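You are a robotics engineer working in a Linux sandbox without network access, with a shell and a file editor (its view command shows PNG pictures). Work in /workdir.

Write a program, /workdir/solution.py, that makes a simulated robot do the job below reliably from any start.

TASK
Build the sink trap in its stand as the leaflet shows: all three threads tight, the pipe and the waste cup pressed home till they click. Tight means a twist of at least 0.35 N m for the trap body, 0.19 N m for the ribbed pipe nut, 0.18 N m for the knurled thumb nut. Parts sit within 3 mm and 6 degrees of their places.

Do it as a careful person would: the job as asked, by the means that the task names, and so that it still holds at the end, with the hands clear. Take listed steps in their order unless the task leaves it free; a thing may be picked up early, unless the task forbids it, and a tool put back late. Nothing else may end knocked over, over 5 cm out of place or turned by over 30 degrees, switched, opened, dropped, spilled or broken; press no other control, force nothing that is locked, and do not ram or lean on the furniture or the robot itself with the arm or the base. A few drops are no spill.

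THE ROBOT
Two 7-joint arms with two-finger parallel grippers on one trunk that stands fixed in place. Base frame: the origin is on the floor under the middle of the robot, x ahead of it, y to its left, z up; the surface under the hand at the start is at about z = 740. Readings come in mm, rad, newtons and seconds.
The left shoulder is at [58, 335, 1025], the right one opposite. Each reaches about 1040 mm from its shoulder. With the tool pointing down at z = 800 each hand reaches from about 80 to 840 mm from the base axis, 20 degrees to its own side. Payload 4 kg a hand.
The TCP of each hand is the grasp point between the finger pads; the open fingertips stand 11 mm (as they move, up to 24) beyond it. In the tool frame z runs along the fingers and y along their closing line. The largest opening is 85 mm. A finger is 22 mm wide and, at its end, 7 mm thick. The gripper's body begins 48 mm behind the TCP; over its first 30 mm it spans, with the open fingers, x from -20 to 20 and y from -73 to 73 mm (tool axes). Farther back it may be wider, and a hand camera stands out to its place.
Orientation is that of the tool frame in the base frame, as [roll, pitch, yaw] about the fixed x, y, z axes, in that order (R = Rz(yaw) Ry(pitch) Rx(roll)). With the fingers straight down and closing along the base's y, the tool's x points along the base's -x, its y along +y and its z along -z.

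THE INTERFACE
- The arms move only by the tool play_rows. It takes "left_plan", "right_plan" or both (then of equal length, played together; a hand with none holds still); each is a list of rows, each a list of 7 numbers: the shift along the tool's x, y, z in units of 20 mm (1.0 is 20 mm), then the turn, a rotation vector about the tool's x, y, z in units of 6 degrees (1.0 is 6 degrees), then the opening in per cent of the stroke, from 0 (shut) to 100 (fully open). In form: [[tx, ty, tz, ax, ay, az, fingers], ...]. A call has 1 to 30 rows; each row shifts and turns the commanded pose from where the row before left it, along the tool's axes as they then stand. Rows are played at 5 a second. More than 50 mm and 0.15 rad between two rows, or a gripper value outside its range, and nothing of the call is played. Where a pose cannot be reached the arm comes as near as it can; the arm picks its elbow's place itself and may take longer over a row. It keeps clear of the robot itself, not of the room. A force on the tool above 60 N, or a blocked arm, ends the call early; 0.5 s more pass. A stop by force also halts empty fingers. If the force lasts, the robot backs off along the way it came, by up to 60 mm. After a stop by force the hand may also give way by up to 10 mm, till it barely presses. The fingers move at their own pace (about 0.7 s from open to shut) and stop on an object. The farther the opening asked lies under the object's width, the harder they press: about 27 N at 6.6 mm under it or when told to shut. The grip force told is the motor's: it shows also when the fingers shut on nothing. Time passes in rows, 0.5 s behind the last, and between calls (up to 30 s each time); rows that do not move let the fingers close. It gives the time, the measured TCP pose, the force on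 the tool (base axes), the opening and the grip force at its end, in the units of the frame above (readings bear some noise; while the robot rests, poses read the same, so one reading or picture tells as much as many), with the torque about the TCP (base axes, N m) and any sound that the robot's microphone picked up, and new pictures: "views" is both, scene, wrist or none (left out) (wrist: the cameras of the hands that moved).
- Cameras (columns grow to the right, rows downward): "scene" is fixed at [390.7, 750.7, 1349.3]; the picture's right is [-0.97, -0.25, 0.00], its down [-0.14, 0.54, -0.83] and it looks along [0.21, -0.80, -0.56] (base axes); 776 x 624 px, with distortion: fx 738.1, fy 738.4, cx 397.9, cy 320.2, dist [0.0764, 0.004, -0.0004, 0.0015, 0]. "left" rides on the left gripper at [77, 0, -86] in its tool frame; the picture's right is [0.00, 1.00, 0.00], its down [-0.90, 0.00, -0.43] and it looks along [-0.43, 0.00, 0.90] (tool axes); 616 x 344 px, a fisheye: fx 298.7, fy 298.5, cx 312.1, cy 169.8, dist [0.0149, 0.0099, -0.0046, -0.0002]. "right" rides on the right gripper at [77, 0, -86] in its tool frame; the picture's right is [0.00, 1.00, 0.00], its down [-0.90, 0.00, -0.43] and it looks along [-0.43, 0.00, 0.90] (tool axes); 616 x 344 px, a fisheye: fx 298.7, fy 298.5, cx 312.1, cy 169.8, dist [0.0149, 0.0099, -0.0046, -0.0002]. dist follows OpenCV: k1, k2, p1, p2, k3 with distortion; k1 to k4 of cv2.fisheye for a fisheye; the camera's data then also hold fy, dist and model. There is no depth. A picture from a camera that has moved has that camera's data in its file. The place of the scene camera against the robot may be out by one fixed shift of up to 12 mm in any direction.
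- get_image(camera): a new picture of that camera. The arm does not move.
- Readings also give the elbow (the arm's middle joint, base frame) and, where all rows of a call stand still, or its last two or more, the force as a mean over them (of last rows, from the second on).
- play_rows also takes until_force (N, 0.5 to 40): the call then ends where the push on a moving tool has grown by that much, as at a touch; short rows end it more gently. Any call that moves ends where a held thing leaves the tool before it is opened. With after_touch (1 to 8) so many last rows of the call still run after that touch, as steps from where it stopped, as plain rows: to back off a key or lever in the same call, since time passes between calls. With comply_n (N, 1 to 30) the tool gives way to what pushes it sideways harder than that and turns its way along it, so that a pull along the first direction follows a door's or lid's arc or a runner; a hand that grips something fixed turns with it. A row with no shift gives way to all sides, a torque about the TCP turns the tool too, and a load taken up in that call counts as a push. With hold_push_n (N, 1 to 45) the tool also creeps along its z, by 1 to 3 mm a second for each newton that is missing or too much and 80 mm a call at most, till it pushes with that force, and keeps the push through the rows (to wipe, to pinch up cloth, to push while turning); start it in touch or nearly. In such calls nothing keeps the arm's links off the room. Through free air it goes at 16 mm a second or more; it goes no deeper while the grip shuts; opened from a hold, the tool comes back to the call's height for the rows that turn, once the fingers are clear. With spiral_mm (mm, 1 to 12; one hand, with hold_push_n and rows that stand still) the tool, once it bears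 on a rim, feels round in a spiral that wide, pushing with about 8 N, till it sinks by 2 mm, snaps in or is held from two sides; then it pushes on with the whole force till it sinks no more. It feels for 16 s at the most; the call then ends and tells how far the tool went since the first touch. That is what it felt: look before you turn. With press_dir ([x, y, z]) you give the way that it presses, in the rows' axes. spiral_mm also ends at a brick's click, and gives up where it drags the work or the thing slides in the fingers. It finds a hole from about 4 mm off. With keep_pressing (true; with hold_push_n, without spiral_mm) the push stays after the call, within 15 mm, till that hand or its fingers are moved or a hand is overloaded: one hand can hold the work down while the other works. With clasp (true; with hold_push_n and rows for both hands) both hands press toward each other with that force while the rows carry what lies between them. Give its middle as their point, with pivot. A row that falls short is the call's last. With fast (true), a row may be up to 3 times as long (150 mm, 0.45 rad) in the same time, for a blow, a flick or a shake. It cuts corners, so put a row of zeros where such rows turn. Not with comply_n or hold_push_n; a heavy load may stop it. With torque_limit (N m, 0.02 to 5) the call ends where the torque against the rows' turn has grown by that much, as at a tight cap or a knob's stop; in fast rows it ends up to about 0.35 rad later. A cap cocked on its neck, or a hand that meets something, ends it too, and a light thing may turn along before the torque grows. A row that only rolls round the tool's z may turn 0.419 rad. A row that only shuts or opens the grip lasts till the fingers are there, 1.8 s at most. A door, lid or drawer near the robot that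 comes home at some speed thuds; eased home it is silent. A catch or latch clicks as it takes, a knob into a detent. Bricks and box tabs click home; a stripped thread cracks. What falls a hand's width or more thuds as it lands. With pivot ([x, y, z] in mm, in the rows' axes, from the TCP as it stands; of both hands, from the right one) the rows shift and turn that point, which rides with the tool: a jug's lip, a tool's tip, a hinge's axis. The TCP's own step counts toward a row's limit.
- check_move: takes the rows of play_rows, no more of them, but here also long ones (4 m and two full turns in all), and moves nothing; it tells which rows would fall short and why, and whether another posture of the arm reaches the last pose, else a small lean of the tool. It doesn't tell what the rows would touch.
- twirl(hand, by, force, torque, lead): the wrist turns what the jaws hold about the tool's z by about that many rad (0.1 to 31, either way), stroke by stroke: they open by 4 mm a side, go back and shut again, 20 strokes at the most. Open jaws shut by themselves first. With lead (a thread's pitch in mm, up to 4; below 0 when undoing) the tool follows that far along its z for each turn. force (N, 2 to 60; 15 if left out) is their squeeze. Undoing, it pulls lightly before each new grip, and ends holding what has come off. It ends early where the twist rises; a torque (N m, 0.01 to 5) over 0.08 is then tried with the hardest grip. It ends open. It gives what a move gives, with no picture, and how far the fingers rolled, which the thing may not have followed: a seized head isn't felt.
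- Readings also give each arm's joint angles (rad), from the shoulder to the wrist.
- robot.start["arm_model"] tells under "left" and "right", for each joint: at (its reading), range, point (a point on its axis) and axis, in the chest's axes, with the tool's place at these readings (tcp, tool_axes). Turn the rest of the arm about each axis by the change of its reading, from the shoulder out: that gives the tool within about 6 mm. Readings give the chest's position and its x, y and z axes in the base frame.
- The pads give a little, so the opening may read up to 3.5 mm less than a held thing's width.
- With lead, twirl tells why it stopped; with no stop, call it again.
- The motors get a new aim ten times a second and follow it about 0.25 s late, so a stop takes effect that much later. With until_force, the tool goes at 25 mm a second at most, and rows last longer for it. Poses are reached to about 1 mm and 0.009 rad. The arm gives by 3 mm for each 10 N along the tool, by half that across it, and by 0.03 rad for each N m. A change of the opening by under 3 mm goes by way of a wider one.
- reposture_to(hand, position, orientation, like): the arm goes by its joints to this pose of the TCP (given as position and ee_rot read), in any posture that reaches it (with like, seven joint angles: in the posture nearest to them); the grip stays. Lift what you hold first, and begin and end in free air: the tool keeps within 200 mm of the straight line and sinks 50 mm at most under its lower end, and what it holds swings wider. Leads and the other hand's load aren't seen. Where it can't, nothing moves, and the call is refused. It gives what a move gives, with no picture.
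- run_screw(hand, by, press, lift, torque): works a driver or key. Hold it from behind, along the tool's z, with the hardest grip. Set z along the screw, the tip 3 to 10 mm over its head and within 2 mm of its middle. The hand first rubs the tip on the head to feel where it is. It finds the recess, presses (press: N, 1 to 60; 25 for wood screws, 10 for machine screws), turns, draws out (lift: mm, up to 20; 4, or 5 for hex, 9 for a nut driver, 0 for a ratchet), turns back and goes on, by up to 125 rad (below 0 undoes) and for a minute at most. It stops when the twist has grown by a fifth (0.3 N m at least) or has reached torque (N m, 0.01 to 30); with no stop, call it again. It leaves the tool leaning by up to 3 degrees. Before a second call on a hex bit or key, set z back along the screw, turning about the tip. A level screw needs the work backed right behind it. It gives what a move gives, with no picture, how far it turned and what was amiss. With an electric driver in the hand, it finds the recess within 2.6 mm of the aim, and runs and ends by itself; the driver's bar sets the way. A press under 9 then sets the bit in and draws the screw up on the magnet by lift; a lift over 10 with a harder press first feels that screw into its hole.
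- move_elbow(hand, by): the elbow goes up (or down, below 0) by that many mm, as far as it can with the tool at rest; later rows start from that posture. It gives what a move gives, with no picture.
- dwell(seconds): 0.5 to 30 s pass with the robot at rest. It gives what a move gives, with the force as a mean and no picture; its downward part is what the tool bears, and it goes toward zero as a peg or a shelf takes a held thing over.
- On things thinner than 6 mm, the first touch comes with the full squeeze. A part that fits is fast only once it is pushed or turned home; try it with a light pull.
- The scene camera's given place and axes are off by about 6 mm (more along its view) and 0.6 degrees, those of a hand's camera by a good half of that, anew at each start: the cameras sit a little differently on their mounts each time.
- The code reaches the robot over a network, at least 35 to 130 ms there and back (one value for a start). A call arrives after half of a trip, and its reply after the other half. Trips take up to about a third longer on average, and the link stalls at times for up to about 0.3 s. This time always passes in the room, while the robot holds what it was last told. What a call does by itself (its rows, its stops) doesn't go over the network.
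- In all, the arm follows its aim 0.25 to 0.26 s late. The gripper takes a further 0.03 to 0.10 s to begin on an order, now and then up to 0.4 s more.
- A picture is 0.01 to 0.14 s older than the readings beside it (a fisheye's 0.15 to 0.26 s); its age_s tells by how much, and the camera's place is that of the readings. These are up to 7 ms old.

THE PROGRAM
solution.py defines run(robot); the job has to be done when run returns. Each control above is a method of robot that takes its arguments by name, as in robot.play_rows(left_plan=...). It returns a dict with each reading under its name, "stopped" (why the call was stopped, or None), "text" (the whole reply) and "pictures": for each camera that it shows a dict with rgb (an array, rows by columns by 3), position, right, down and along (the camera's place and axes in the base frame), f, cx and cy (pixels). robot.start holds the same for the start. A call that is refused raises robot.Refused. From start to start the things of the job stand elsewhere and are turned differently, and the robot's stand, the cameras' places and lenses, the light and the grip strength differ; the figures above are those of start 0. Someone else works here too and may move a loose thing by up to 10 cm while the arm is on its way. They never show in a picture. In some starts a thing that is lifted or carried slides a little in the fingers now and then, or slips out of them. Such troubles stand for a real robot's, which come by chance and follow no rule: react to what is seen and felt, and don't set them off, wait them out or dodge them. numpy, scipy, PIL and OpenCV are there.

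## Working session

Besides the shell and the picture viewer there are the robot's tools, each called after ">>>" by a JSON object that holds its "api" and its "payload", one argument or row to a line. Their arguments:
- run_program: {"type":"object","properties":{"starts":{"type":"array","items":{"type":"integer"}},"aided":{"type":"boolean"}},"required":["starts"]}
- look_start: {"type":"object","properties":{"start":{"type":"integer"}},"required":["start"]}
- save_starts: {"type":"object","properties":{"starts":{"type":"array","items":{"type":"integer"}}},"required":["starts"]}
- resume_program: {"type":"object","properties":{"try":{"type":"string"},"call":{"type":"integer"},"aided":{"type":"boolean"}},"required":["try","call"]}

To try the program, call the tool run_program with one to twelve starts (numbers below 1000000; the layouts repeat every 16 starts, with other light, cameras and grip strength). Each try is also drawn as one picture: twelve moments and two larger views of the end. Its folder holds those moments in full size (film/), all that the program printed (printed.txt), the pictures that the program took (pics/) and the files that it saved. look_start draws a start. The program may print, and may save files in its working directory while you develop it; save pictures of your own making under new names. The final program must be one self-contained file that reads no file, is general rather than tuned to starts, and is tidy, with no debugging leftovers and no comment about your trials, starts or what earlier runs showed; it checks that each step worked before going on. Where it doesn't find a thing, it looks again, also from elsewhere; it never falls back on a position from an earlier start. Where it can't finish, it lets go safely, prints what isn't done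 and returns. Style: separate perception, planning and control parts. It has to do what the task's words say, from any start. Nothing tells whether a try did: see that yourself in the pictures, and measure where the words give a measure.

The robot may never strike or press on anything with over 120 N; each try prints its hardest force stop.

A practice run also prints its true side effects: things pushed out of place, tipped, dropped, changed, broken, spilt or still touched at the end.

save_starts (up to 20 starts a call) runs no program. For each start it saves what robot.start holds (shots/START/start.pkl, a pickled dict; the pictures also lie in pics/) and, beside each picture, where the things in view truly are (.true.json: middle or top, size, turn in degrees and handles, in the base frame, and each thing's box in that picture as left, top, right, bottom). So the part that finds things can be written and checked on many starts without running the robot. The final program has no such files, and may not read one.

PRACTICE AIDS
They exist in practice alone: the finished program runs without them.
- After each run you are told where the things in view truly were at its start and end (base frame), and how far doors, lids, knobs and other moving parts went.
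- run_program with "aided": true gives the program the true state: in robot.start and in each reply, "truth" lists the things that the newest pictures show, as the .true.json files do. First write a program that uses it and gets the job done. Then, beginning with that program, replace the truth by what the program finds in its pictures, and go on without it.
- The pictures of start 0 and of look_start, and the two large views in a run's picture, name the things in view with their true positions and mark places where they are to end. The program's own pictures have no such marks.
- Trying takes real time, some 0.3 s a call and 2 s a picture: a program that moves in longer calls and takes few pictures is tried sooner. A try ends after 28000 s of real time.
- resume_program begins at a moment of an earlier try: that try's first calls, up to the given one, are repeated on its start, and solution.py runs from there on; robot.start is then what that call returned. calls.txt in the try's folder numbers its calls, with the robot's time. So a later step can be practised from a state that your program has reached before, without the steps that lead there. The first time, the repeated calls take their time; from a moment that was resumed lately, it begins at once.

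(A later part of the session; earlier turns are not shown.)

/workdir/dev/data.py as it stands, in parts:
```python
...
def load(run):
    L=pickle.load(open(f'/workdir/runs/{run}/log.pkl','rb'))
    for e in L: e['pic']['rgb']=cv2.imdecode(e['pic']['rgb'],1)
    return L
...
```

>>> {"api": "run_program", "payload": {
  "starts": [112,113,114,115,116,117,119,122,125,126,127,121],
  "aided": false
}}

```text
start 112: the program ran to its end; ended at 1458 s after 789 calls; force stops 0; side effects: none; picture: runs/049_start112/film.png
truly, at the start (base frame, mm): trap stand middle [565.0, -65.0, 769.0], turned -33.0 degrees; trap bowl middle [773.0, 216.0, 778.0], turned 50.0 degrees; bowl seal middle [705.0, 120.0, 756.0], turned -90.0 degrees; pipe seal middle [745.0, -190.0, 757.0], turned -90.0 degrees; sink gasket middle [650.0, -310.0, 756.0], turned -90.0 degrees; steel waste flange middle [450.0, -363.0, 748.0], turned 76.0 degrees; trap body middle [698.0, 350.0, 781.0], turned -34.0 degrees; inlet pipe middle [439.0, 100.0, 755.0], turned -89.0 degrees; ribbed pipe nut middle [734.0, -337.0, 756.0], turned -82.0 degrees; waste cup middle [822.0, -306.0, 768.0], turned 94.0 degrees; knurled thumb nut middle [783.0, 1.0, 762.0], turned 110.0 degrees; green drying board middle [655.0, -40.0, 747.0], turned -90.0 degrees
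truly, at the end (base frame, mm): trap stand middle [561.0, 1.0, 769.0], turned -90.0 degrees; trap bowl middle [561.0, 1.0, 798.0], turned 13.0 degrees; bowl seal middle [561.0, 1.0, 819.0], turned -127.0 degrees; pipe seal middle [561.0, 1.0, 892.0], turned -71.0 degrees; sink gasket middle [561.0, 1.0, 970.0], turned -66.0 degrees; steel waste flange middle [561.0, 2.0, 967.0], turned 102.0 degrees; trap body middle [561.0, -9.0, 855.0], turned -89.0 degrees; inlet pipe middle [561.0, 1.0, 904.0], turned -14.0 degrees; ribbed pipe nut middle [561.0, 1.0, 890.0], turned -63.0 degrees; waste cup middle [561.0, 1.0, 951.0], turned 123.0 degrees; knurled thumb nut middle [561.0, 2.0, 982.0], turned -34.0 degrees
While trying to tighten the thumb nut: the part to be turned is not between the fingers.
While trying to tighten the thumb nut: the part to be turned is not between the fingers.
While trying to tighten the thumb nut: a move was stopped: stopped in row 13 (right hand): the held thing left the tool; the commanded pose is now the measured one.
While trying to tighten the thumb nut: the part to be turned is not between the fingers.
While trying to tighten the thumb nut: the part to be turned is not between the fingers.
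While trying to tighten the thumb nut: the part to be turned is not between the fingers.
While trying to tighten the thumb nut: a move was stopped: stopped in row 10 (right hand): the held thing left the tool; the commanded pose is now the measured one.
Not done: tighten the thumb nut; turn the outlet along the stand; press the snaps home

start 113: the program ran to its end; ended at 560 s after 303 calls; force stops 0; side effects: none; picture: runs/049_start113/film.png
truly, at the start (base frame, mm): trap stand middle [605.0, 41.0, 769.0], turned 24.0 degrees; trap bowl middle [649.0, 457.0, 778.0], turned -68.0 degrees; bowl seal middle [705.0, 220.0, 756.0], turned -90.0 degrees; pipe seal middle [745.0, -90.0, 757.0], turned -90.0 degrees; sink gasket middle [650.0, -210.0, 756.0], turned -90.0 degrees; steel waste flange middle [534.0, -130.0, 754.0], turned -126.0 degrees; trap body middle [474.0, 228.0, 777.0], turned 156.0 degrees; inlet pipe middle [740.0, 303.0, 786.0], turned -132.0 degrees; ribbed pipe nut middle [416.0, 60.0, 749.0], turned 8.0 degrees; waste cup middle [773.0, -163.0, 771.0], turned 122.0 degrees; knurled thumb nut middle [677.0, -153.0, 762.0], turned -1.0 degrees; green drying board middle [655.0, 60.0, 747.0], turned -90.0 degrees
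truly, at the end (base frame, mm): trap stand middle [559.0, -1.0, 769.0], turned 91.0 degrees; trap bowl middle [559.0, -1.0, 798.0], turned -148.0 degrees; bowl seal middle [559.0, 0.0, 819.0], turned -144.0 degrees; pipe seal middle [554.0, -223.0, 750.0], turned -41.0 degrees; sink gasket middle [650.0, -210.0, 756.0], turned -90.0 degrees; steel waste flange middle [534.0, -130.0, 754.0], turned -126.0 degrees; trap body middle [557.0, 9.0, 855.0], turned 102.0 degrees; inlet pipe middle [559.0, -1.0, 904.0], turned -162.0 degrees; ribbed pipe nut middle [416.0, 60.0, 749.0], turned 8.0 degrees; waste cup middle [773.0, -163.0, 771.0], turned 122.0 degrees; knurled thumb nut middle [677.0, -153.0, 762.0], turned -1.0 degrees
While trying to put on the pipe seal: the pipe seal left the fingers.
While trying to put on the pipe seal: the pipe seal cannot be gripped where it lies.
While trying to put on the pipe seal: the pipe seal cannot be gripped where it lies.
While trying to put on the pipe seal: the pipe seal cannot be gripped where it lies.
While trying to put on the pipe seal: the pipe seal cannot be gripped where it lies.
While trying to put on the pipe seal: the pipe seal cannot be gripped where it lies.
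While trying to put on the pipe seal: the pipe seal cannot be gripped where it lies.
Not done: put on the pipe seal; put on the pipe nut; tighten the pipe nut; put on the waste cup; put on the sink gasket; put on the waste flange; put on the thumb nut; tighten the thumb nut; turn the outlet along the stand; press the snaps home

start 114: the program ran to its end; ended at 1072 s after 574 calls; force stops 0; side effects: none; picture: runs/049_start114/film.png
truly, at the start (base frame, mm): trap stand middle [459.0, -188.0, 766.0], turned 70.0 degrees; trap bowl middle [484.0, 186.0, 775.0], turned 117.0 degrees; bowl seal middle [705.0, 170.0, 756.0], turned -90.0 degrees; pipe seal middle [745.0, -140.0, 757.0], turned -90.0 degrees; sink gasket middle [650.0, -260.0, 756.0], turned -90.0 degrees; steel waste flange middle [792.0, -329.0, 754.0], turned 7.0 degrees; trap body middle [693.0, 287.0, 781.0], turned 179.0 degrees; inlet pipe middle [771.0, 134.0, 786.0], turned 50.0 degrees; ribbed pipe nut middle [669.0, -160.0, 756.0], turned 93.0 degrees; waste cup middle [693.0, -358.0, 771.0], turned -171.0 degrees; knurled thumb nut middle [778.0, -201.0, 762.0], turned 53.0 degrees; green drying board middle [655.0, 10.0, 747.0], turned -90.0 degrees
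truly, at the end (base frame, mm): trap stand middle [544.0, 0.0, 769.0], turned 90.0 degrees; trap bowl middle [545.0, 0.0, 798.0], turned 48.0 degrees; bowl seal middle [546.0, 0.0, 819.0], turned -156.0 degrees; pipe seal middle [545.0, 0.0, 892.0], turned -44.0 degrees; sink gasket middle [545.0, 0.0, 970.0], turned -60.0 degrees; steel waste flange middle [546.0, 0.0, 967.0], turned 38.0 degrees; trap body middle [545.0, 10.0, 855.0], turned 91.0 degrees; inlet pipe middle [545.0, 0.0, 904.0], turned 35.0 degrees; ribbed pipe nut middle [545.0, 0.0, 890.0], turned 33.0 degrees; waste cup middle [545.0, 0.0, 951.0], turned 174.0 degrees; knurled thumb nut middle [545.0, 0.0, 978.0], turned 57.0 degrees
The trap is built.

start 115: the program ran to its end; ended at 1074 s after 536 calls; force stops 0; side effects: none; picture: runs/049_start115/film.png
truly, at the start (base frame, mm): trap stand middle [729.0, -98.0, 769.0], turned 64.0 degrees; trap bowl middle [512.0, 8.0, 778.0], turned -11.0 degrees; bowl seal middle [705.0, 70.0, 756.0], turned -90.0 degrees; pipe seal middle [745.0, -240.0, 757.0], turned -90.0 degrees; sink gasket middle [650.0, -360.0, 756.0], turned -90.0 degrees; steel waste flange middle [522.0, -88.0, 754.0], turned 153.0 degrees; trap body middle [531.0, 230.0, 781.0], turned -29.0 degrees; inlet pipe middle [624.0, 151.0, 786.0], turned -46.0 degrees; ribbed pipe nut middle [618.0, 75.0, 756.0], turned 80.0 degrees; waste cup middle [792.0, -435.0, 771.0], turned -132.0 degrees; knurled thumb nut middle [708.0, -429.0, 762.0], turned 36.0 degrees; green drying board middle [655.0, -90.0, 747.0], turned -90.0 degrees
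truly, at the end (base frame, mm): trap stand middle [395.0, 0.0, 762.0], turned 90.0 degrees; trap bowl middle [395.0, 0.0, 791.0], turned -7.0 degrees; bowl seal middle [395.0, 0.0, 812.0], turned -148.0 degrees; pipe seal middle [395.0, 0.0, 885.0], turned -58.0 degrees; sink gasket middle [394.0, -1.0, 963.0], turned -54.0 degrees; steel waste flange middle [395.0, 0.0, 960.0], turned 158.0 degrees; trap body middle [395.0, -10.0, 848.0], turned -90.0 degrees; inlet pipe middle [395.0, 0.0, 897.0], turned -91.0 degrees; ribbed pipe nut middle [395.0, 0.0, 883.0], turned 53.0 degrees; waste cup middle [395.0, 0.0, 944.0], turned -97.0 degrees; knurled thumb nut middle [395.0, 0.0, 971.0], turned 74.0 degrees; linen tray middle [620.0, 640.0, 754.0], turned -90.0 degrees
The trap is built.

start 116: the program ran to its end; ended at 966 s after 496 calls; force stops 0; side effects: none; picture: runs/049_start116/film.png
truly, at the start (base frame, mm): trap stand middle [559.0, -164.0, 769.0], turned 84.0 degrees; trap bowl middle [720.0, -40.0, 778.0], turned 6.0 degrees; bowl seal middle [657.0, 128.0, 756.0], turned -91.0 degrees; pipe seal middle [693.0, -183.0, 757.0], turned -91.0 degrees; sink gasket middle [597.0, -302.0, 756.0], turned -91.0 degrees; steel waste flange middle [467.0, -339.0, 754.0], turned -104.0 degrees; trap body middle [540.0, 193.0, 781.0], turned -22.0 degrees; inlet pipe middle [710.0, 230.0, 786.0], turned -153.0 degrees; ribbed pipe nut middle [435.0, 28.0, 754.0], turned 168.0 degrees; waste cup middle [705.0, -390.0, 771.0], turned -22.0 degrees; knurled thumb nut middle [541.0, -368.0, 762.0], turned 70.0 degrees; green drying board middle [605.0, -32.0, 747.0], turned -91.0 degrees; sink trap leaflet middle [883.0,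 -14.0, 873.0], turned -89.0 degrees
truly, at the end (base frame, mm): trap stand middle [559.0, -1.0, 769.0], turned 90.0 degrees; trap bowl middle [559.0, -1.0, 798.0], turned -43.0 degrees; bowl seal middle [560.0, 0.0, 819.0], turned -154.0 degrees; pipe seal middle [560.0, -1.0, 892.0], turned -66.0 degrees; sink gasket middle [560.0, -1.0, 970.0], turned -63.0 degrees; steel waste flange middle [560.0, -1.0, 967.0], turned -73.0 degrees; trap body middle [559.0, -11.0, 855.0], turned -91.0 degrees; inlet pipe middle [559.0, -1.0, 904.0], turned -168.0 degrees; ribbed pipe nut middle [559.0, -1.0, 890.0], turned 140.0 degrees; waste cup middle [559.0, -1.0, 951.0], turned -22.0 degrees; knurled thumb nut middle [559.0, -1.0, 978.0], turned 89.0 degrees; linen tray middle [570.0, 690.0, 754.0], turned -90.0 degrees
The trap is built.

start 117: the program ran to its end; ended at 1060 s after 535 calls; force stops 0; side effects: none; picture: runs/049_start117/film.png
truly, at the start (base frame, mm): trap stand middle [655.0, -40.0, 769.0], turned -90.0 degrees; trap bowl middle [776.0, -82.0, 778.0], turned 4.0 degrees; bowl seal middle [705.0, 120.0, 756.0], turned -90.0 degrees; pipe seal middle [745.0, -190.0, 757.0], turned -90.0 degrees; sink gasket middle [650.0, -310.0, 756.0], turned -90.0 degrees; steel waste flange middle [382.0, -124.0, 748.0], turned -56.0 degrees; trap body middle [536.0, 277.0, 781.0], turned -100.0 degrees; inlet pipe middle [702.0, 201.0, 786.0], turned -158.0 degrees; ribbed pipe nut middle [594.0, -190.0, 756.0], turned 18.0 degrees; waste cup middle [754.0, -395.0, 771.0], turned -102.0 degrees; knurled thumb nut middle [534.0, -15.0, 762.0], turned -167.0 degrees; green drying board middle [655.0, -40.0, 747.0], turned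 -90.0 degrees
truly, at the end (base frame, mm): trap stand middle [427.0, 44.0, 762.0], turned -90.0 degrees; trap bowl middle [427.0, 45.0, 791.0], turned 92.0 degrees; bowl seal middle [427.0, 45.0, 812.0], turned -69.0 degrees; steel waste flange middle [427.0, 45.0, 960.0], turned -38.0 degrees; trap body middle [427.0, 35.0, 848.0], turned -92.0 degrees; inlet pipe middle [427.0, 45.0, 897.0], turned 170.0 degrees; ribbed pipe nut middle [427.0, 45.0, 883.0], turned -28.0 degrees; waste cup middle [427.0, 45.0, 944.0], turned -57.0 degrees; knurled thumb nut middle [427.0, 45.0, 971.0], turned -164.0 degrees
The trap is built.

start 119: the program ran to its end; ended at 1211 s after 665 calls; force stops 0; side effects: none; picture: runs/049_start119/film.png
truly, at the start (base frame, mm): trap stand middle [640.0, -32.0, 769.0], turned 178.0 degrees; trap bowl middle [771.0, 318.0, 778.0], turned 145.0 degrees; bowl seal middle [705.0, 120.0, 756.0], turned -90.0 degrees; pipe seal middle [745.0, -190.0, 757.0], turned -90.0 degrees; sink gasket middle [650.0, -310.0, 756.0], turned -90.0 degrees; steel waste flange middle [766.0, -369.0, 754.0], turned 118.0 degrees; trap body middle [478.0, 16.0, 778.0], turned -88.0 degrees; inlet pipe middle [505.0, 259.0, 786.0], turned -21.0 degrees; ribbed pipe nut middle [576.0, -178.0, 756.0], turned -101.0 degrees; waste cup middle [786.0, -81.0, 771.0], turned -24.0 degrees; knurled thumb nut middle [832.0, -283.0, 753.0], turned 83.0 degrees; green drying board middle [655.0, -40.0, 747.0], turned -90.0 degrees
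truly, at the end (base frame, mm): trap stand middle [428.0, -118.0, 762.0], turned -90.0 degrees; trap bowl middle [428.0, -117.0, 791.0], turned 148.0 degrees; bowl seal middle [427.0, -117.0, 812.0], turned -92.0 degrees; sink gasket middle [428.0, -118.0, 963.0], turned -64.0 degrees; steel waste flange middle [428.0, -117.0, 960.0], turned 150.0 degrees; trap body middle [428.0, -127.0, 848.0], turned -90.0 degrees; inlet pipe middle [428.0, -117.0, 897.0], turned -50.0 degrees; ribbed pipe nut middle [428.0, -117.0, 883.0], turned -87.0 degrees; waste cup middle [428.0, -117.0, 944.0], turned 0.0 degrees; knurled thumb nut middle [428.0, -117.0, 971.0], turned 81.0 degrees
While trying to put on the thumb nut: the thumb nut left the fingers.
The trap is built.

start 122: the program ran to its end; ended at 1062 s after 557 calls; force stops 0; side effects: none; picture: runs/049_start122/film.png
truly, at the start (base frame, mm): trap stand middle [653.0, 26.0, 769.0], turned 91.0 degrees; trap bowl middle [546.0, 242.0, 778.0], turned -179.0 degrees; bowl seal middle [705.0, 220.0, 756.0], turned -90.0 degrees; pipe seal middle [745.0, -90.0, 757.0], turned -90.0 degrees; sink gasket middle [650.0, -210.0, 756.0], turned -90.0 degrees; steel waste flange middle [737.0, -251.0, 754.0], turned -72.0 degrees; trap body middle [495.0, 123.0, 781.0], turned -176.0 degrees; inlet pipe middle [390.0, 202.0, 779.0], turned 89.0 degrees; ribbed pipe nut middle [496.0, -176.0, 756.0], turned -69.0 degrees; waste cup middle [778.0, 40.0, 771.0], turned -128.0 degrees; knurled thumb nut middle [445.0, -3.0, 756.0], turned 139.0 degrees; green drying board middle [655.0, 60.0, 747.0], turned -90.0 degrees
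truly, at the end (base frame, mm): trap stand middle [575.0, 1.0, 769.0], turned 90.0 degrees; trap bowl middle [576.0, 1.0, 798.0], turned 91.0 degrees; bowl seal middle [575.0, 0.0, 819.0], turned 163.0 degrees; sink gasket middle [576.0, 0.0, 970.0], turned -68.0 degrees; steel waste flange middle [576.0, 0.0, 967.0], turned -43.0 degrees; trap body middle [576.0, 11.0, 855.0], turned 89.0 degrees; inlet pipe middle [576.0, 1.0, 904.0], turned 76.0 degrees; ribbed pipe nut middle [576.0, 1.0, 890.0], turned -144.0 degrees; waste cup middle [576.0, 1.0, 951.0], turned -132.0 degrees; knurled thumb nut middle [576.0, 1.0, 978.0], turned 113.0 degrees
The trap is built.

start 125: the program ran to its end; ended at 1053 s after 595 calls; force stops 0; side effects: none; picture: runs/049_start125/film.png
truly, at the start (base frame, mm): trap stand middle [527.0, 66.0, 769.0], turned 1.0 degrees; trap bowl middle [355.0, 122.0, 771.0], turned 161.0 degrees; bowl seal middle [655.0, 170.0, 756.0], turned -90.0 degrees; pipe seal middle [695.0, -140.0, 757.0], turned -90.0 degrees; sink gasket middle [600.0, -260.0, 756.0], turned -90.0 degrees; steel waste flange middle [701.0, -261.0, 754.0], turned -85.0 degrees; trap body middle [544.0, 224.0, 781.0], turned 86.0 degrees; inlet pipe middle [614.0, 351.0, 786.0], turned -24.0 degrees; ribbed pipe nut middle [605.0, -111.0, 756.0], turned 156.0 degrees; waste cup middle [424.0, -75.0, 764.0], turned 34.0 degrees; knurled thumb nut middle [392.0, -197.0, 755.0], turned -59.0 degrees; green drying board middle [605.0, 10.0, 747.0], turned -90.0 degrees
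truly, at the end (base frame, mm): trap stand middle [528.0, 66.0, 769.0], turned 1.0 degrees; trap bowl middle [529.0, 66.0, 798.0], turned 78.0 degrees; bowl seal middle [529.0, 67.0, 819.0], turned -173.0 degrees; pipe seal middle [529.0, 67.0, 892.0], turned -69.0 degrees; sink gasket middle [530.0, 67.0, 970.0], turned -55.0 degrees; steel waste flange middle [529.0, 67.0, 967.0], turned -35.0 degrees; trap body middle [539.0, 66.0, 855.0], turned -1.0 degrees; inlet pipe middle [529.0, 66.0, 904.0], turned -56.0 degrees; ribbed pipe nut middle [529.0, 66.0, 890.0], turned 168.0 degrees; waste cup middle [529.0, 66.0, 951.0], turned -12.0 degrees; knurled thumb nut middle [529.0, 66.0, 978.0], turned 22.0 degrees
The trap is built.

start 126: the program ran to its end; ended at 1162 s after 642 calls; force stops 0; side effects: none; picture: runs/049_start126/film.png
truly, at the start (base frame, mm): trap stand middle [637.0, -10.0, 769.0], turned -70.0 degrees; trap bowl middle [492.0, 228.0, 778.0], turned -117.0 degrees; bowl seal middle [655.0, 170.0, 756.0], turned -90.0 degrees; pipe seal middle [695.0, -140.0, 757.0], turned -90.0 degrees; sink gasket middle [600.0, -260.0, 756.0], turned -90.0 degrees; steel waste flange middle [756.0, -259.0, 754.0], turned -99.0 degrees; trap body middle [667.0, 331.0, 781.0], turned -108.0 degrees; inlet pipe middle [742.0, 167.0, 786.0], turned -89.0 degrees; ribbed pipe nut middle [384.0, 13.0, 749.0], turned 30.0 degrees; waste cup middle [622.0, -347.0, 771.0], turned -46.0 degrees; knurled thumb nut middle [394.0, 96.0, 755.0], turned -122.0 degrees; green drying board middle [605.0, 10.0, 747.0], turned -90.0 degrees
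truly, at the end (base frame, mm): trap stand middle [530.0, -1.0, 769.0], turned -91.0 degrees; trap bowl middle [530.0, 0.0, 798.0], turned -81.0 degrees; bowl seal middle [530.0, 0.0, 819.0], turned -68.0 degrees; sink gasket middle [530.0, 0.0, 970.0], turned -53.0 degrees; steel waste flange middle [530.0, -1.0, 967.0], turned -67.0 degrees; trap body middle [530.0, -11.0, 855.0], turned -91.0 degrees; inlet pipe middle [530.0, 0.0, 904.0], turned -103.0 degrees; ribbed pipe nut middle [530.0, 0.0, 890.0], turned -3.0 degrees; waste cup middle [530.0, 0.0, 951.0], turned -58.0 degrees; knurled thumb nut middle [530.0, 0.0, 978.0], turned 129.0 degrees
While trying to set up the stand: the stand was not gripped well.
The trap is built.

start 127: the program ran to its end; ended at 1001 s after 540 calls; force stops 0; side effects: none; picture: runs/049_start127/film.png
truly, at the start (base frame, mm): trap stand middle [605.0, -40.0, 769.0], turned -90.0 degrees; trap bowl middle [436.0, -116.0, 776.0], turned -113.0 degrees; bowl seal middle [655.0, 120.0, 756.0], turned -90.0 degrees; pipe seal middle [695.0, -190.0, 757.0], turned -90.0 degrees; sink gasket middle [600.0, -310.0, 756.0], turned -90.0 degrees; steel waste flange middle [487.0, -233.0, 754.0], turned 119.0 degrees; trap body middle [692.0, 323.0, 781.0], turned -4.0 degrees; inlet pipe middle [500.0, 192.0, 786.0], turned -94.0 degrees; ribbed pipe nut middle [597.0, -158.0, 756.0], turned -84.0 degrees; waste cup middle [729.0, -281.0, 771.0], turned 146.0 degrees; knurled thumb nut middle [391.0, 124.0, 756.0], turned -60.0 degrees; green drying board middle [605.0, -40.0, 747.0], turned -90.0 degrees
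truly, at the end (base frame, mm): trap stand middle [530.0, -1.0, 769.0], turned -90.0 degrees; trap bowl middle [531.0, -1.0, 798.0], turned -166.0 degrees; bowl seal middle [530.0, -1.0, 819.0], turned -172.0 degrees; pipe seal middle [531.0, -1.0, 892.0], turned -19.0 degrees; sink gasket middle [531.0, -1.0, 970.0], turned -62.0 degrees; steel waste flange middle [531.0, -1.0, 967.0], turned 132.0 degrees; trap body middle [530.0, -11.0, 855.0], turned -91.0 degrees; inlet pipe middle [531.0, -1.0, 904.0], turned -95.0 degrees; ribbed pipe nut middle [531.0, -1.0, 890.0], turned -69.0 degrees; waste cup middle [531.0, -1.0, 951.0], turned 115.0 degrees; knurled thumb nut middle [531.0, -1.0, 978.0], turned -86.0 degrees; linen tray middle [570.0, 690.0, 754.0], turned -90.0 degrees
The trap is built.

start 121: the program ran to its end; ended at 1038 s after 548 calls; force stops 0; side effects: none; picture: runs/049_start121/film.png
truly, at the start (base frame, mm): trap stand middle [451.0, -63.0, 766.0], turned 178.0 degrees; trap bowl middle [766.0, 333.0, 778.0], turned -170.0 degrees; bowl seal middle [705.0, 120.0, 756.0], turned -90.0 degrees; pipe seal middle [745.0, -190.0, 757.0], turned -90.0 degrees; sink gasket middle [650.0, -310.0, 756.0], turned -90.0 degrees; steel waste flange middle [613.0, -179.0, 754.0], turned -116.0 degrees; trap body middle [569.0, 299.0, 781.0], turned -170.0 degrees; inlet pipe middle [807.0, 23.0, 786.0], turned 100.0 degrees; ribbed pipe nut middle [628.0, 88.0, 756.0], turned 64.0 degrees; waste cup middle [696.0, -398.0, 771.0], turned -16.0 degrees; knurled thumb nut middle [781.0, -243.0, 762.0], turned -25.0 degrees; green drying board middle [655.0, -40.0, 747.0], turned -90.0 degrees
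truly, at the end (base frame, mm): trap stand middle [560.0, -30.0, 769.0], turned 89.0 degrees; trap bowl middle [560.0, -29.0, 798.0], turned 96.0 degrees; bowl seal middle [559.0, -29.0, 819.0], turned 175.0 degrees; pipe seal middle [559.0, -29.0, 892.0], turned -54.0 degrees; sink gasket middle [560.0, -29.0, 970.0], turned -59.0 degrees; steel waste flange middle [559.0, -29.0, 967.0], turned -99.0 degrees; trap body middle [560.0, -19.0, 855.0], turned 90.0 degrees; inlet pipe middle [560.0, -29.0, 904.0], turned 100.0 degrees; ribbed pipe nut middle [560.0, -29.0, 890.0], turned 94.0 degrees; waste cup middle [560.0, -29.0, 951.0], turned 16.0 degrees; knurled thumb nut middle [559.0, -29.0, 978.0], turned -19.0 degrees
The trap is built.
```

View /workdir/runs/049_start112/film.png

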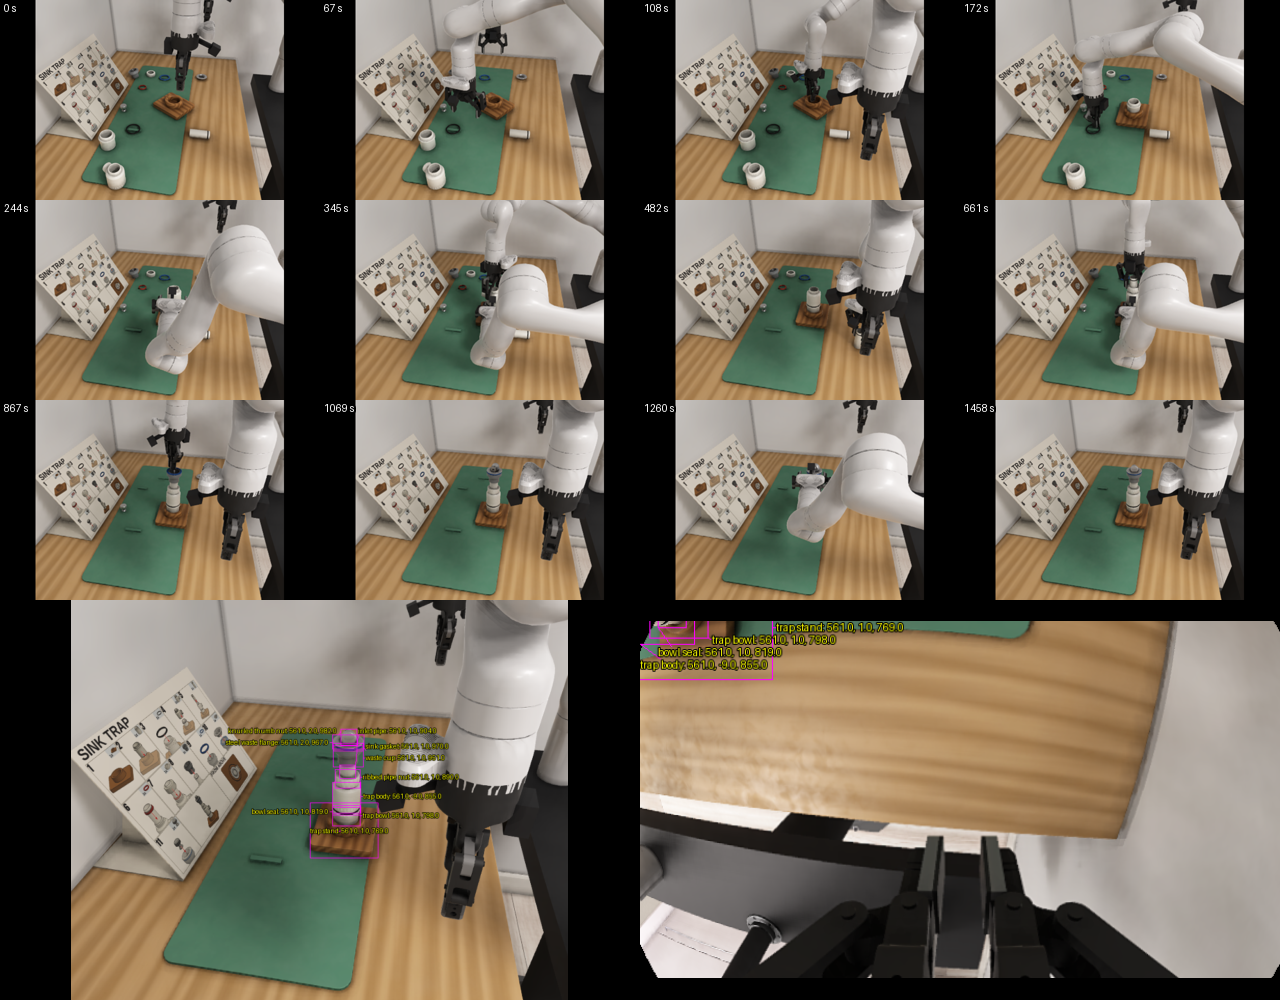

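```bash
cd /workdir; cp solution.py w/sol_049.py; ls runs/049_start112 runs/049_start112/pics | head -20; ls runs/049_start112/pics | tail -24; grep -n "" runs/049_start112/calls.txt | sed -n '500,640p' | cut -c1-170
```

```text
runs/049_start112:
calls.txt
film
film.png
pics
printed.txt
solution.py

runs/049_start112/pics:
000_left.json
000_left.png
000_right.json
000_right.png
000_scene.json
000_scene.png
006_left.json
006_left.png
007_right.json
007_right.png
010_left.json
561_right.json
561_right.png
571_right.json
571_right.png
582_right.json
582_right.png
584_right.json
584_right.png
593_right.json
593_right.png
617_right.json
617_right.png
643_right.json
643_right.png
677_right.json
677_right.png
715_right.json
715_right.png
757_right.json
757_right.png
788_right.json
788_right.png
824_right.json
824_right.png
500:500 863.7 s play_rows
501:501 864.6 s play_rows
502:502 865.6 s play_rows
503:503 866.5 s play_rows
504:504 867.6 s dwell
505:505 868.5 s play_rows
506:506 869.3 s play_rows
507:507 870.6 s play_rows
508:508 870.7 s get_image
509:509 875.6 s play_rows
510:510 875.6 s get_image
511:511 877.0 s play_rows
512:512 877.0 s get_image
513:513 879.1 s play_rows
514:514 880.0 s play_rows
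515:515 883.0 s play_rows
516:516 883.9 s play_rows
517:517 884.9 s play_rows
518:518 885.8 s play_rows
519:519 887.5 s play_rows
520:520 888.4 s play_rows
521:521 891.6 s play_rows
522:522 891.6 s get_image
523:523 893.6 s play_rows
524:524 894.6 s play_rows
525:525 895.5 s play_rows
526:526 896.5 s play_rows
527:527 897.5 s play_rows
528:528 898.4 s play_rows
529:529 901.7 s play_rows
530:530 902.6 s play_rows
531:531 903.4 s play_rows
532:532 907.6 s play_rows
533:533 907.6 s get_image
534:534 909.0 s play_rows
535:535 909.1 s get_image
536:536 911.7 s play_rows
537:537 912.7 s play_rows
538:538 915.7 s play_rows
539:539 916.6 s play_rows
540:540 917.8 s play_rows
541:541 918.5 s play_rows
542:542 922.5 s play_rows
543:543 922.5 s get_image
544:544 924.8 s play_rows
545:545 925.7 s play_rows
546:546 926.7 s play_rows
547:547 927.6 s play_rows
548:548 930.4 s play_rows
549:549 931.3 s play_rows
550:550 932.4 s play_rows
551:551 935.5 s play_rows
552:552 936.2 s play_rows
553:553 943.2 s reposture_to
554:554 949.6 s play_rows
555:555 950.4 s play_rows
556:556 951.1 s play_rows
557:557 952.1 s play_rows
558:558 955.2 s play_rows
559:559 956.2 s play_rows
560:560 957.1 s play_rows
561:561 958.1 s play_rows
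562:562 959.0 s play_rows
563:563 960.0 s play_rows
564:564 961.6 s play_rows
565:565 964.8 s play_rows
566:566 964.9 s get_image
567:567 969.8 s play_rows
568:568 970.7 s play_rows
569:569 972.7 s play_rows
570:570 973.8 s play_rows
571:571 976.4 s dwell
572:572 978.2 s play_rows
573:573 979.1 s play_rows
574:574 982.4 s play_rows
575:575 984.7 s play_rows
576:576 986.1 s play_rows
577:577 987.0 s play_rows
578:578 988.0 s play_rows
579:579 994.4 s play_rows
580:580 1001.4 s reposture_to
581:581 1002.3 s play_rows
582:582 1009.2 s reposture_to
583:583 1015.6 s play_rows
584:584 1016.3 s play_rows
585:585 1017.1 s play_rows
586:586 1020.2 s play_rows
587:587 1021.2 s play_rows
588:588 1022.1 s play_rows
589:589 1023.8 s play_rows
590:590 1027.0 s play_rows
591:591 1027.0 s get_image
592:592 1033.4 s play_rows
593:593 1034.3 s play_rows
594:594 1036.4 s play_rows
595:595 1037.3 s play_rows
596:596 1038.3 s play_rows
597:597 1039.2 s play_rows
598:598 1040.2 s play_rows
599:599 1041.3 s play_rows
600:600 1043.9 s dwell
601:601 1044.8 s play_rows
602:602 1045.8 s play_rows
603:603 1049.1 s play_rows
604:604 1051.5 s play_rows
605:605 1052.8 s play_rows
606:606 1053.8 s play_rows
607:607 1054.9 s play_rows
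608:608 1061.3 s play_rows
609:609 1068.2 s reposture_to
610:610 1069.1 s play_rows
611:611 1076.0 s reposture_to
612:612 1082.4 s play_rows
613:613 1083.2 s play_rows
614:614 1083.9 s play_rows
615:615 1084.8 s play_rows
616:616 1088.0 s play_rows
617:617 1089.0 s play_rows
618:618 1089.9 s play_rows
619:619 1090.9 s play_rows
620:620 1091.8 s play_rows
621:621 1092.8 s play_rows
622:622 1094.5 s play_rows
623:623 1097.6 s play_rows
624:624 1097.7 s get_image
625:625 1104.2 s play_rows
626:626 1105.2 s play_rows
627:627 1106.1 s play_rows
628:628 1108.1 s play_rows
629:629 1109.0 s play_rows
630:630 1110.0 s play_rows
631:631 1110.9 s play_rows
632:632 1111.9 s play_rows
633:633 1113.0 s play_rows
634:634 1123.2 s play_rows
635:635 1125.0 s play_rows
636:636 1130.1 s play_rows
637:637 1131.1 s play_rows
638:638 1132.2 s play_rows
639:639 1137.8 s play_rows
640:640 1140.3 s dwell
```

```bash
cd /workdir; python3 - <<'EOF'
import cv2,numpy as np,json
ims=[]
for n in (561,571,582,584,593,617,643,677,715):
    im=cv2.imread(f'runs/049_start112/pics/{n}_right.png'); d=json.load(open(f'runs/049_start112/pics/{n}_right.json'))
    c=cv2.resize(im[60:290,190:430],None,fx=1.7,fy=1.7,interpolation=cv2.INTER_CUBIC); cv2.putText(c,str(n),(4,20),0,.7,(0,255,255),2); ims.append(c); print(n,d['position'],d['along'])
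cv2.imwrite('w/o.png',np.vstack([np.hstack(ims[k:k+3]) for k in (0,3,6)]))
EOF
sed -n '636,700p' runs/049_start112/calls.txt | tr '\n' ';' | sed 's/ s play_rows//g'
```

```text
561 [528.9, -366.9, 898.0] [-0.4284, 0.0216, -0.9033]
571 [582.8, 14.2, 1112.7] [-0.372, -0.2112, -0.9039]
582 [788.5, 5.3, 997.3] [-0.0962, -0.0705, -0.9929]
584 [806.9, 16.6, 938.3] [-0.0958, -0.0706, -0.9929]
593 [557.4, -3.7, 1140.9] [-0.113, -0.0631, -0.9916]
617 [593.1, 28.3, 1131.9] [-0.2856, -0.3146, -0.9053]
643 [596.9, 28.2, 1129.5] [-0.2999, -0.3197, -0.8988]
677 [598.1, 21.6, 1134.5] [-0.2954, -0.3102, -0.9036]
715 [602.2, 19.3, 1128.1] [-0.3006, -0.3066, -0.9031]
636 1130.1;637 1131.1;638 1132.2;639 1137.8;640 1140.3 s dwell;641 1141.3;642 1142.2;643 1145.4;644 1146.7;645 1147.7;646 1154.1;647 1161.0 s reposture_to;648 1161.9;649 1168.8 s reposture_to;650 1175.2;651 1175.9;652 1176.7;653 1177.7;654 1180.8;655 1181.8;656 1182.7;657 1183.7;658 1184.6;659 1186.3;660 1189.5;661 1189.5 s get_image;662 1195.8;663 1196.8;664 1198.7;665 1199.7;666 1200.6;667 1201.5;668 1202.5;669 1203.4;670 1204.6;671 1207.7;672 1208.6;673 1210.2;674 1211.2;675 1212.1;676 1213.1;677 1214.2;678 1216.8 s dwell;679 1218.2;680 1219.2;681 1222.4;682 1224.5;683 1226.1;684 1227.2;685 1228.2;686 1234.6;687 1241.4 s reposture_to;688 1242.4;689 1249.2 s reposture_to;690 1255.7;691 1256.4;692 1257.2;693 1260.3;694 1261.3;695 1262.2;696 1263.2;697 1264.1;698 1265.1;699 1266.7;700 1269.9;
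```

View /workdir/w/o.png

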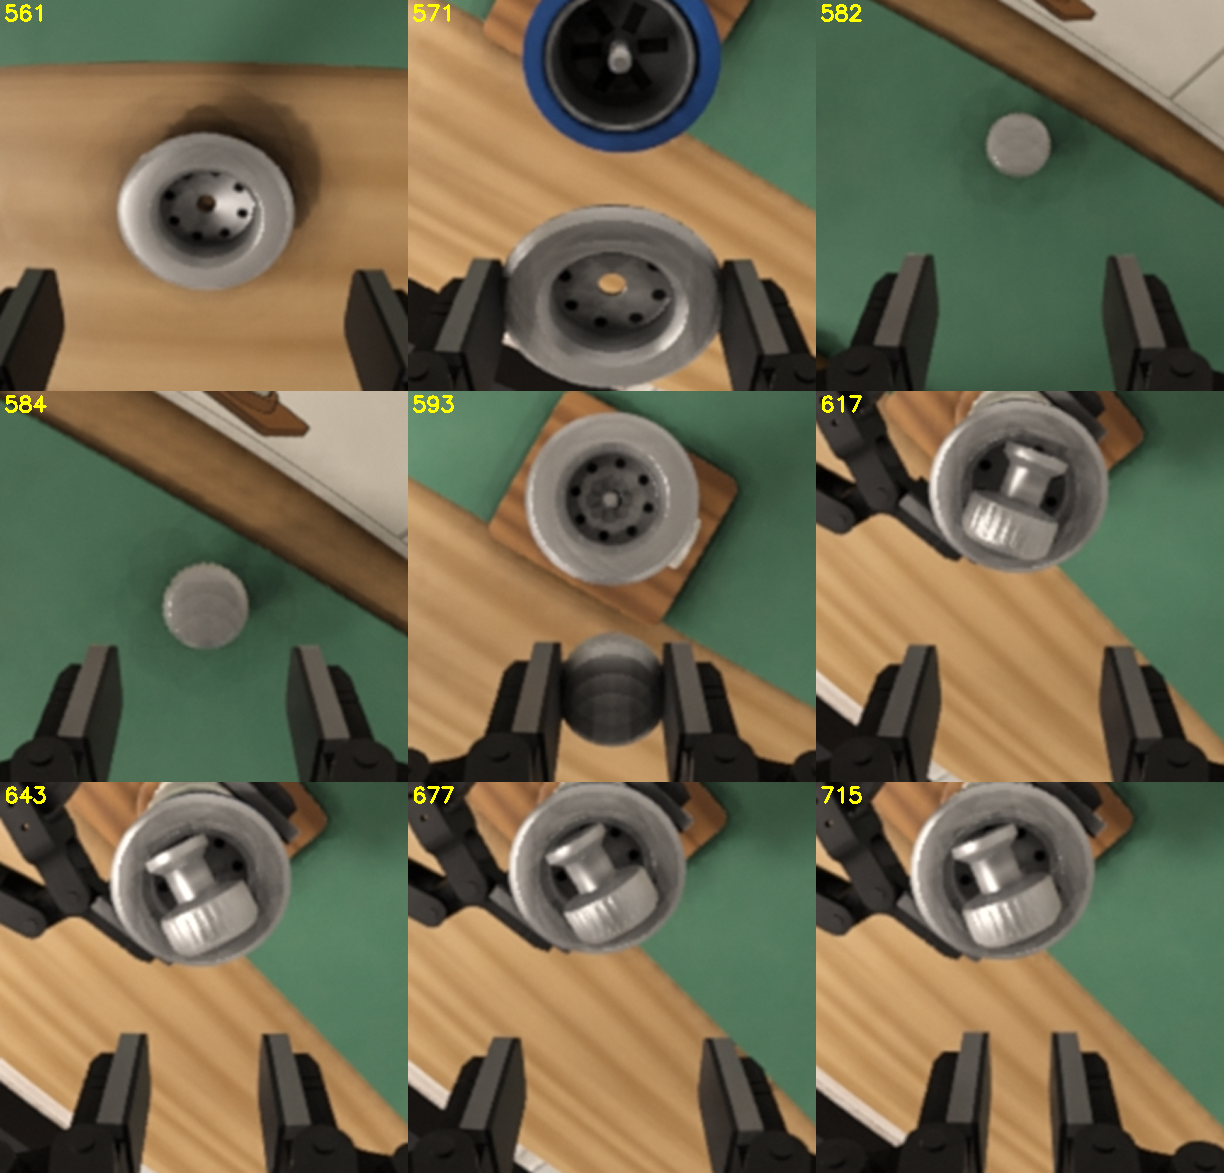

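```bash
cd /workdir; for p in "thumb nut" "waste flange" "pipe nut" "trap body" "bowl gap"; do echo "$p: $(grep -h "inserted $p" runs/0[34][4-8]_*/trace.txt | sed -E 's/.*gap ([-0-9.]+).*/\1/' | sort -n | tr '\n' ' ')"; done; echo; grep -h "upright thumb nut" runs/0[34][4-8]_*/trace.txt | sed -E 's/.*edges ([0-9.]+).*/\1/' | sort -n | tr '\n' ' '; echo; grep -h -B3 -A3 "inserted thumb nut" runs/048_start{96,97,98,101,104}/trace.txt | cut -c1-200; cat dev/restore.py
```

```text
thumb nut: -1.6 -1.5 -1.2 -0.9 -0.8 -0.7 -0.6 -0.5 -0.5 -0.5 -0.3 -0.2 -0.2 -0.2 -0.1 -0.1 0.2 0.4 0.4 0.4 0.5 1.5 2.0 3.1 4.5 5.3 5.7 6.0 6.0 6.0 6.2 6.4 
waste flange: -1.0 -0.7 -0.5 0.1 0.1 0.3 0.5 0.6 0.6 0.7 0.8 0.8 0.8 0.9 1.4 1.5 1.6 1.7 1.7 2.0 2.1 2.1 2.5 2.6 3.1 3.4 
pipe nut: -0.9 -0.1 0.1 0.1 0.3 0.3 0.4 0.4 0.5 0.5 0.7 0.8 1.2 4.4 5.8 6.1 6.1 6.1 6.4 6.5 6.5 6.5 6.8 6.9 7.0 7.1 7.1 7.1 7.2 8.0 43.3 43.9 48.3 48.5 48.5 48.8 49.1 49.5 49.5 49.6 49.8 50.1 50.2 50.5 50.5 50.8 51.1 51.3 51.5 51.5 52.3 52.3 52.4 53.0 
trap body: -0.1 0.3 0.4 0.4 0.5 0.5 0.5 0.5 0.6 0.7 0.7 0.7 0.7 0.8 0.8 0.9 0.9 1.0 1.0 1.0 1.0 1.0 1.0 1.1 1.1 1.2 1.2 1.2 1.2 1.3 1.3 1.4 1.5 1.5 1.8 2.2 
bowl gap: -0.5 -0.4 -0.3 -0.3 -0.3 -0.3 -0.3 -0.2 -0.2 -0.0 0.1 0.1 0.1 0.1 0.2 0.2 0.2 0.2 0.3 0.3 0.3 0.3 0.3 0.3 0.3 0.3 0.4 0.4 0.4 0.4 0.5 0.5 0.5 0.5 0.5 0.7 

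0.46 0.46 0.48 0.50 0.61 0.63 0.64 0.64 0.68 0.68 0.70 0.70 0.73 0.74 0.74 0.75 0.78 0.78 0.79 0.80 0.80 0.81 0.81 0.81 0.82 0.82 0.82 0.83 0.83 0.84 0.84 0.84 0.84 0.85 0.85 0.87 0.87 0.87 0.87 0.88 0.89 0.90 0.90 0.91 0.92 0.92 0.93 0.93 0.93 0.93 0.94 0.94 
 956 #517   > lined up thumb nut L([558.8  -1.4 982.6] t0.2 y-0) err [-0.2  0.6  1.1] T(559 -2 z981-1013 t2 y109)
 956 #517   > lined up waste flange L([558.5  -1.4 960. ] t0.0 y30) err [-0.5  0.6  0.5] T(559 -2 z960-975 t0 y107)
 959 #518   first touch [ 0.4 -0.4  6.4] [0.5 0.3 0.1] []
 959 #518   inserted thumb nut gap 0.4 [0.5 0.3 0.1] []
 960 #520   > put on thumb nut L([558.5  -1.4 969. ] t0.0 y0) err [-1.5  0.6  0.5] T(560 -2 z969-1000 t0 y110)
 960 #520   > put on waste flange L([558.5  -1.4 960. ] t0.0 y30) err [-1.5  0.6  0.5] T(560 -2 z960-975 t0 y107)
 960 #520 == tighten the thumb nut
--
 834 #449   > lined up thumb nut L([561.9  -0.8 982.8] t0.2 y15) err [1.  0.2 0.3] T(561 -1 z983-1014 t1 y14)
 834 #449   > lined up waste flange L([561.5  -1.2 960. ] t0.0 y8) err [ 1.5 -0.2  0.5] T(560 -1 z960-975 t0 y-139)
 836 #450   first touch [-0.7 -0.6  5.5] [0.5 1.5 1. ] []
 836 #450   inserted thumb nut gap -0.5 [0.5 1.5 1. ] []
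 838 #452   > put on thumb nut L([561.5  -1.2 969. ] t0.0 y15) err [ 2.5 -1.2  0.5] T(559 0 z969-1000 t0 y13)
 838 #452   > put on waste flange L([561.5  -1.2 960. ] t0.0 y8) err [ 1.5 -1.2  0.5] T(560 0 z960-975 t0 y-139)
 838 #452 == tighten the thumb nut
--
1090 #643   > lined up waste flange L([561.5  -0.9 960. ] t0.0 y30) err [ 1.5 -1.9  0.5] T(560 1 z960-975 t0 y38)
1093 #644   ! ['hardest press of base, trunk or arm so far: 31 N', 'stops so far: 1']
1093 #644   first touch [-0.3  1.  10.5] [-1.3  0.5  0. ] ['heard: thud', 'heard: thud']
1093 #644   inserted thumb nut gap 4.5 [-1.3  0.5  0. ] ['heard: thud', 'heard: thud']
1094 #645   ! ['hardest press of base, trunk or arm so far: 31 N', 'stops so far: 1']
1095 #646   ! ['hardest press of base, trunk or arm so far: 31 N', 'stops so far: 1']
1095 #646   > put on thumb nut L([561.5  -0.9 969. ] t0.0 y-124) err [ 1.5 -1.9  0.5] T(560 1 z969-1000 t0 y170)
--
 812 #441   > lined up thumb nut L([427.3  45.1 975.4] t0.2 y15) err [ 1.2  0.1 -0.1] T(426 45 z976-1007 t1 y-152)
 812 #441   > lined up waste flange L([427.3  44.8 953. ] t0.0 y15) err [ 1.3 -0.2  0.5] T(426 45 z953-968 t0 y-39)
 814 #442   first touch [-0.2  0.4  5.5] [-1.  -0.1  0.9] ['heard: pop']
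 814 #442   inserted thumb nut gap -0.5 [-1.  -0.1  0.9] ['heard: pop']
 816 #444   > put on thumb nut L([427.3  44.8 962. ] t0.0 y15) err [ 2.3 -1.2  0.5] T(425 46 z962-993 t0 y-152)
 816 #444   > put on waste flange L([427.3  44.8 953. ] t0.0 y15) err [ 1.3 -2.2  0.5] T(426 47 z953-968 t0 y-39)
 816 #444 == tighten the thumb nut
--
 967 #563   > lined up thumb nut L([590.6  -0.2 982.7] t0.2 y15) err [-0.4 -1.2 -0.8] T(591 1 z983-1015 t1 y28)
 967 #563   > lined up waste flange L([590.7  -0.2 960. ] t0.0 y30) err [-0.3 -1.2  0.5] T(591 1 z960-975 t0 y-137)
 970 #564   first touch [-0.2 -0.   5.2] [ 0.5  0.7 -0.4] []
 970 #564   inserted thumb nut gap -0.8 [ 0.5  0.7 -0.4] []
 972 #566   > put on thumb nut L([590.7  -0.2 969. ] t0.0 y15) err [-0.3 -2.2  0.5] T(591 2 z969-1000 t0 y28)
 972 #566   > put on waste flange L([590.7  -0.2 960. ] t0.0 y30) err [-0.3 -2.2  0.5] T(591 2 z960-975 t0 y-137)
 972 #566 == tighten the thumb nut
"""restore.py RUN CALL script.py: solution.py = lib + world as at that call + script (defines steps())"""
import sys,base64,pickle; sys.path[:0]=['/workdir/dev']
from rec import *
L=Log(sys.argv[1]); N=int(sys.argv[2]); items=[e for e in L.items if e['call']<=N]
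w=L.args([e for e in items if e['kind'].startswith('plan_')][-1])[0]
k0=max(i for i,e in enumerate(items) if e['kind'].startswith('plan_')); mounts={}
def walk(x):
    if isinstance(x,tuple) and x[0]=='view': mounts[x[5]]=x[2]
    elif isinstance(x,list): [walk(y) for y in x]
for e in items: walk(e['args'])
for e in items[k0:]:
    if e['kind']=='find_in_hand':
        v,part,hold=L.args(e); a=getattr(w,v.camera_name); a.part,a.hold,a.asked=part,L.out(e) or hold,0; w.places.pop(part,None)
    if e['kind']=='find_upright' and e['out']:
        part=L.args(e)[1]; w.shift_tower(part,L.out(e))
blob=base64.b64encode(pickle.dumps((plain(w),mounts))).decode()
src=open('/workdir/lib.py').read()+'''
import base64
def full(x):
    if isinstance(x,tuple):
        k=x[0]
        if k=='part': return part_named(x[1])
        if k=='place': return Place(x[1],x[2])
        if k=='pose': return Pose(*x[1:])
        if k=='room': return Room(x[1],*map(full,x[2:]))
    if isinstance(x,list): return [full(y) for y in x]
    return x
def restore(rig):
    x,mounts=pickle.loads(base64.b64decode(%r)); w=rig.world
    w.room=full(x[2]); w.places=dict(map(tuple,full(x[3]))); w.built=full(x[4]); w.site=full(x[5])
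    for a,d in zip(w.arms,x[1]): a.asked,a.part,a.hold=d[4],full(d[5]),full(d[6]); a.mount.set(mounts[a.name])
'''%blob+open(sys.argv[3]).read()
open('/workdir/solution.py','w').write(src); print([(a.name,a.part and a.part.name) for a in w.arms],[p.name for p in w.built])
```

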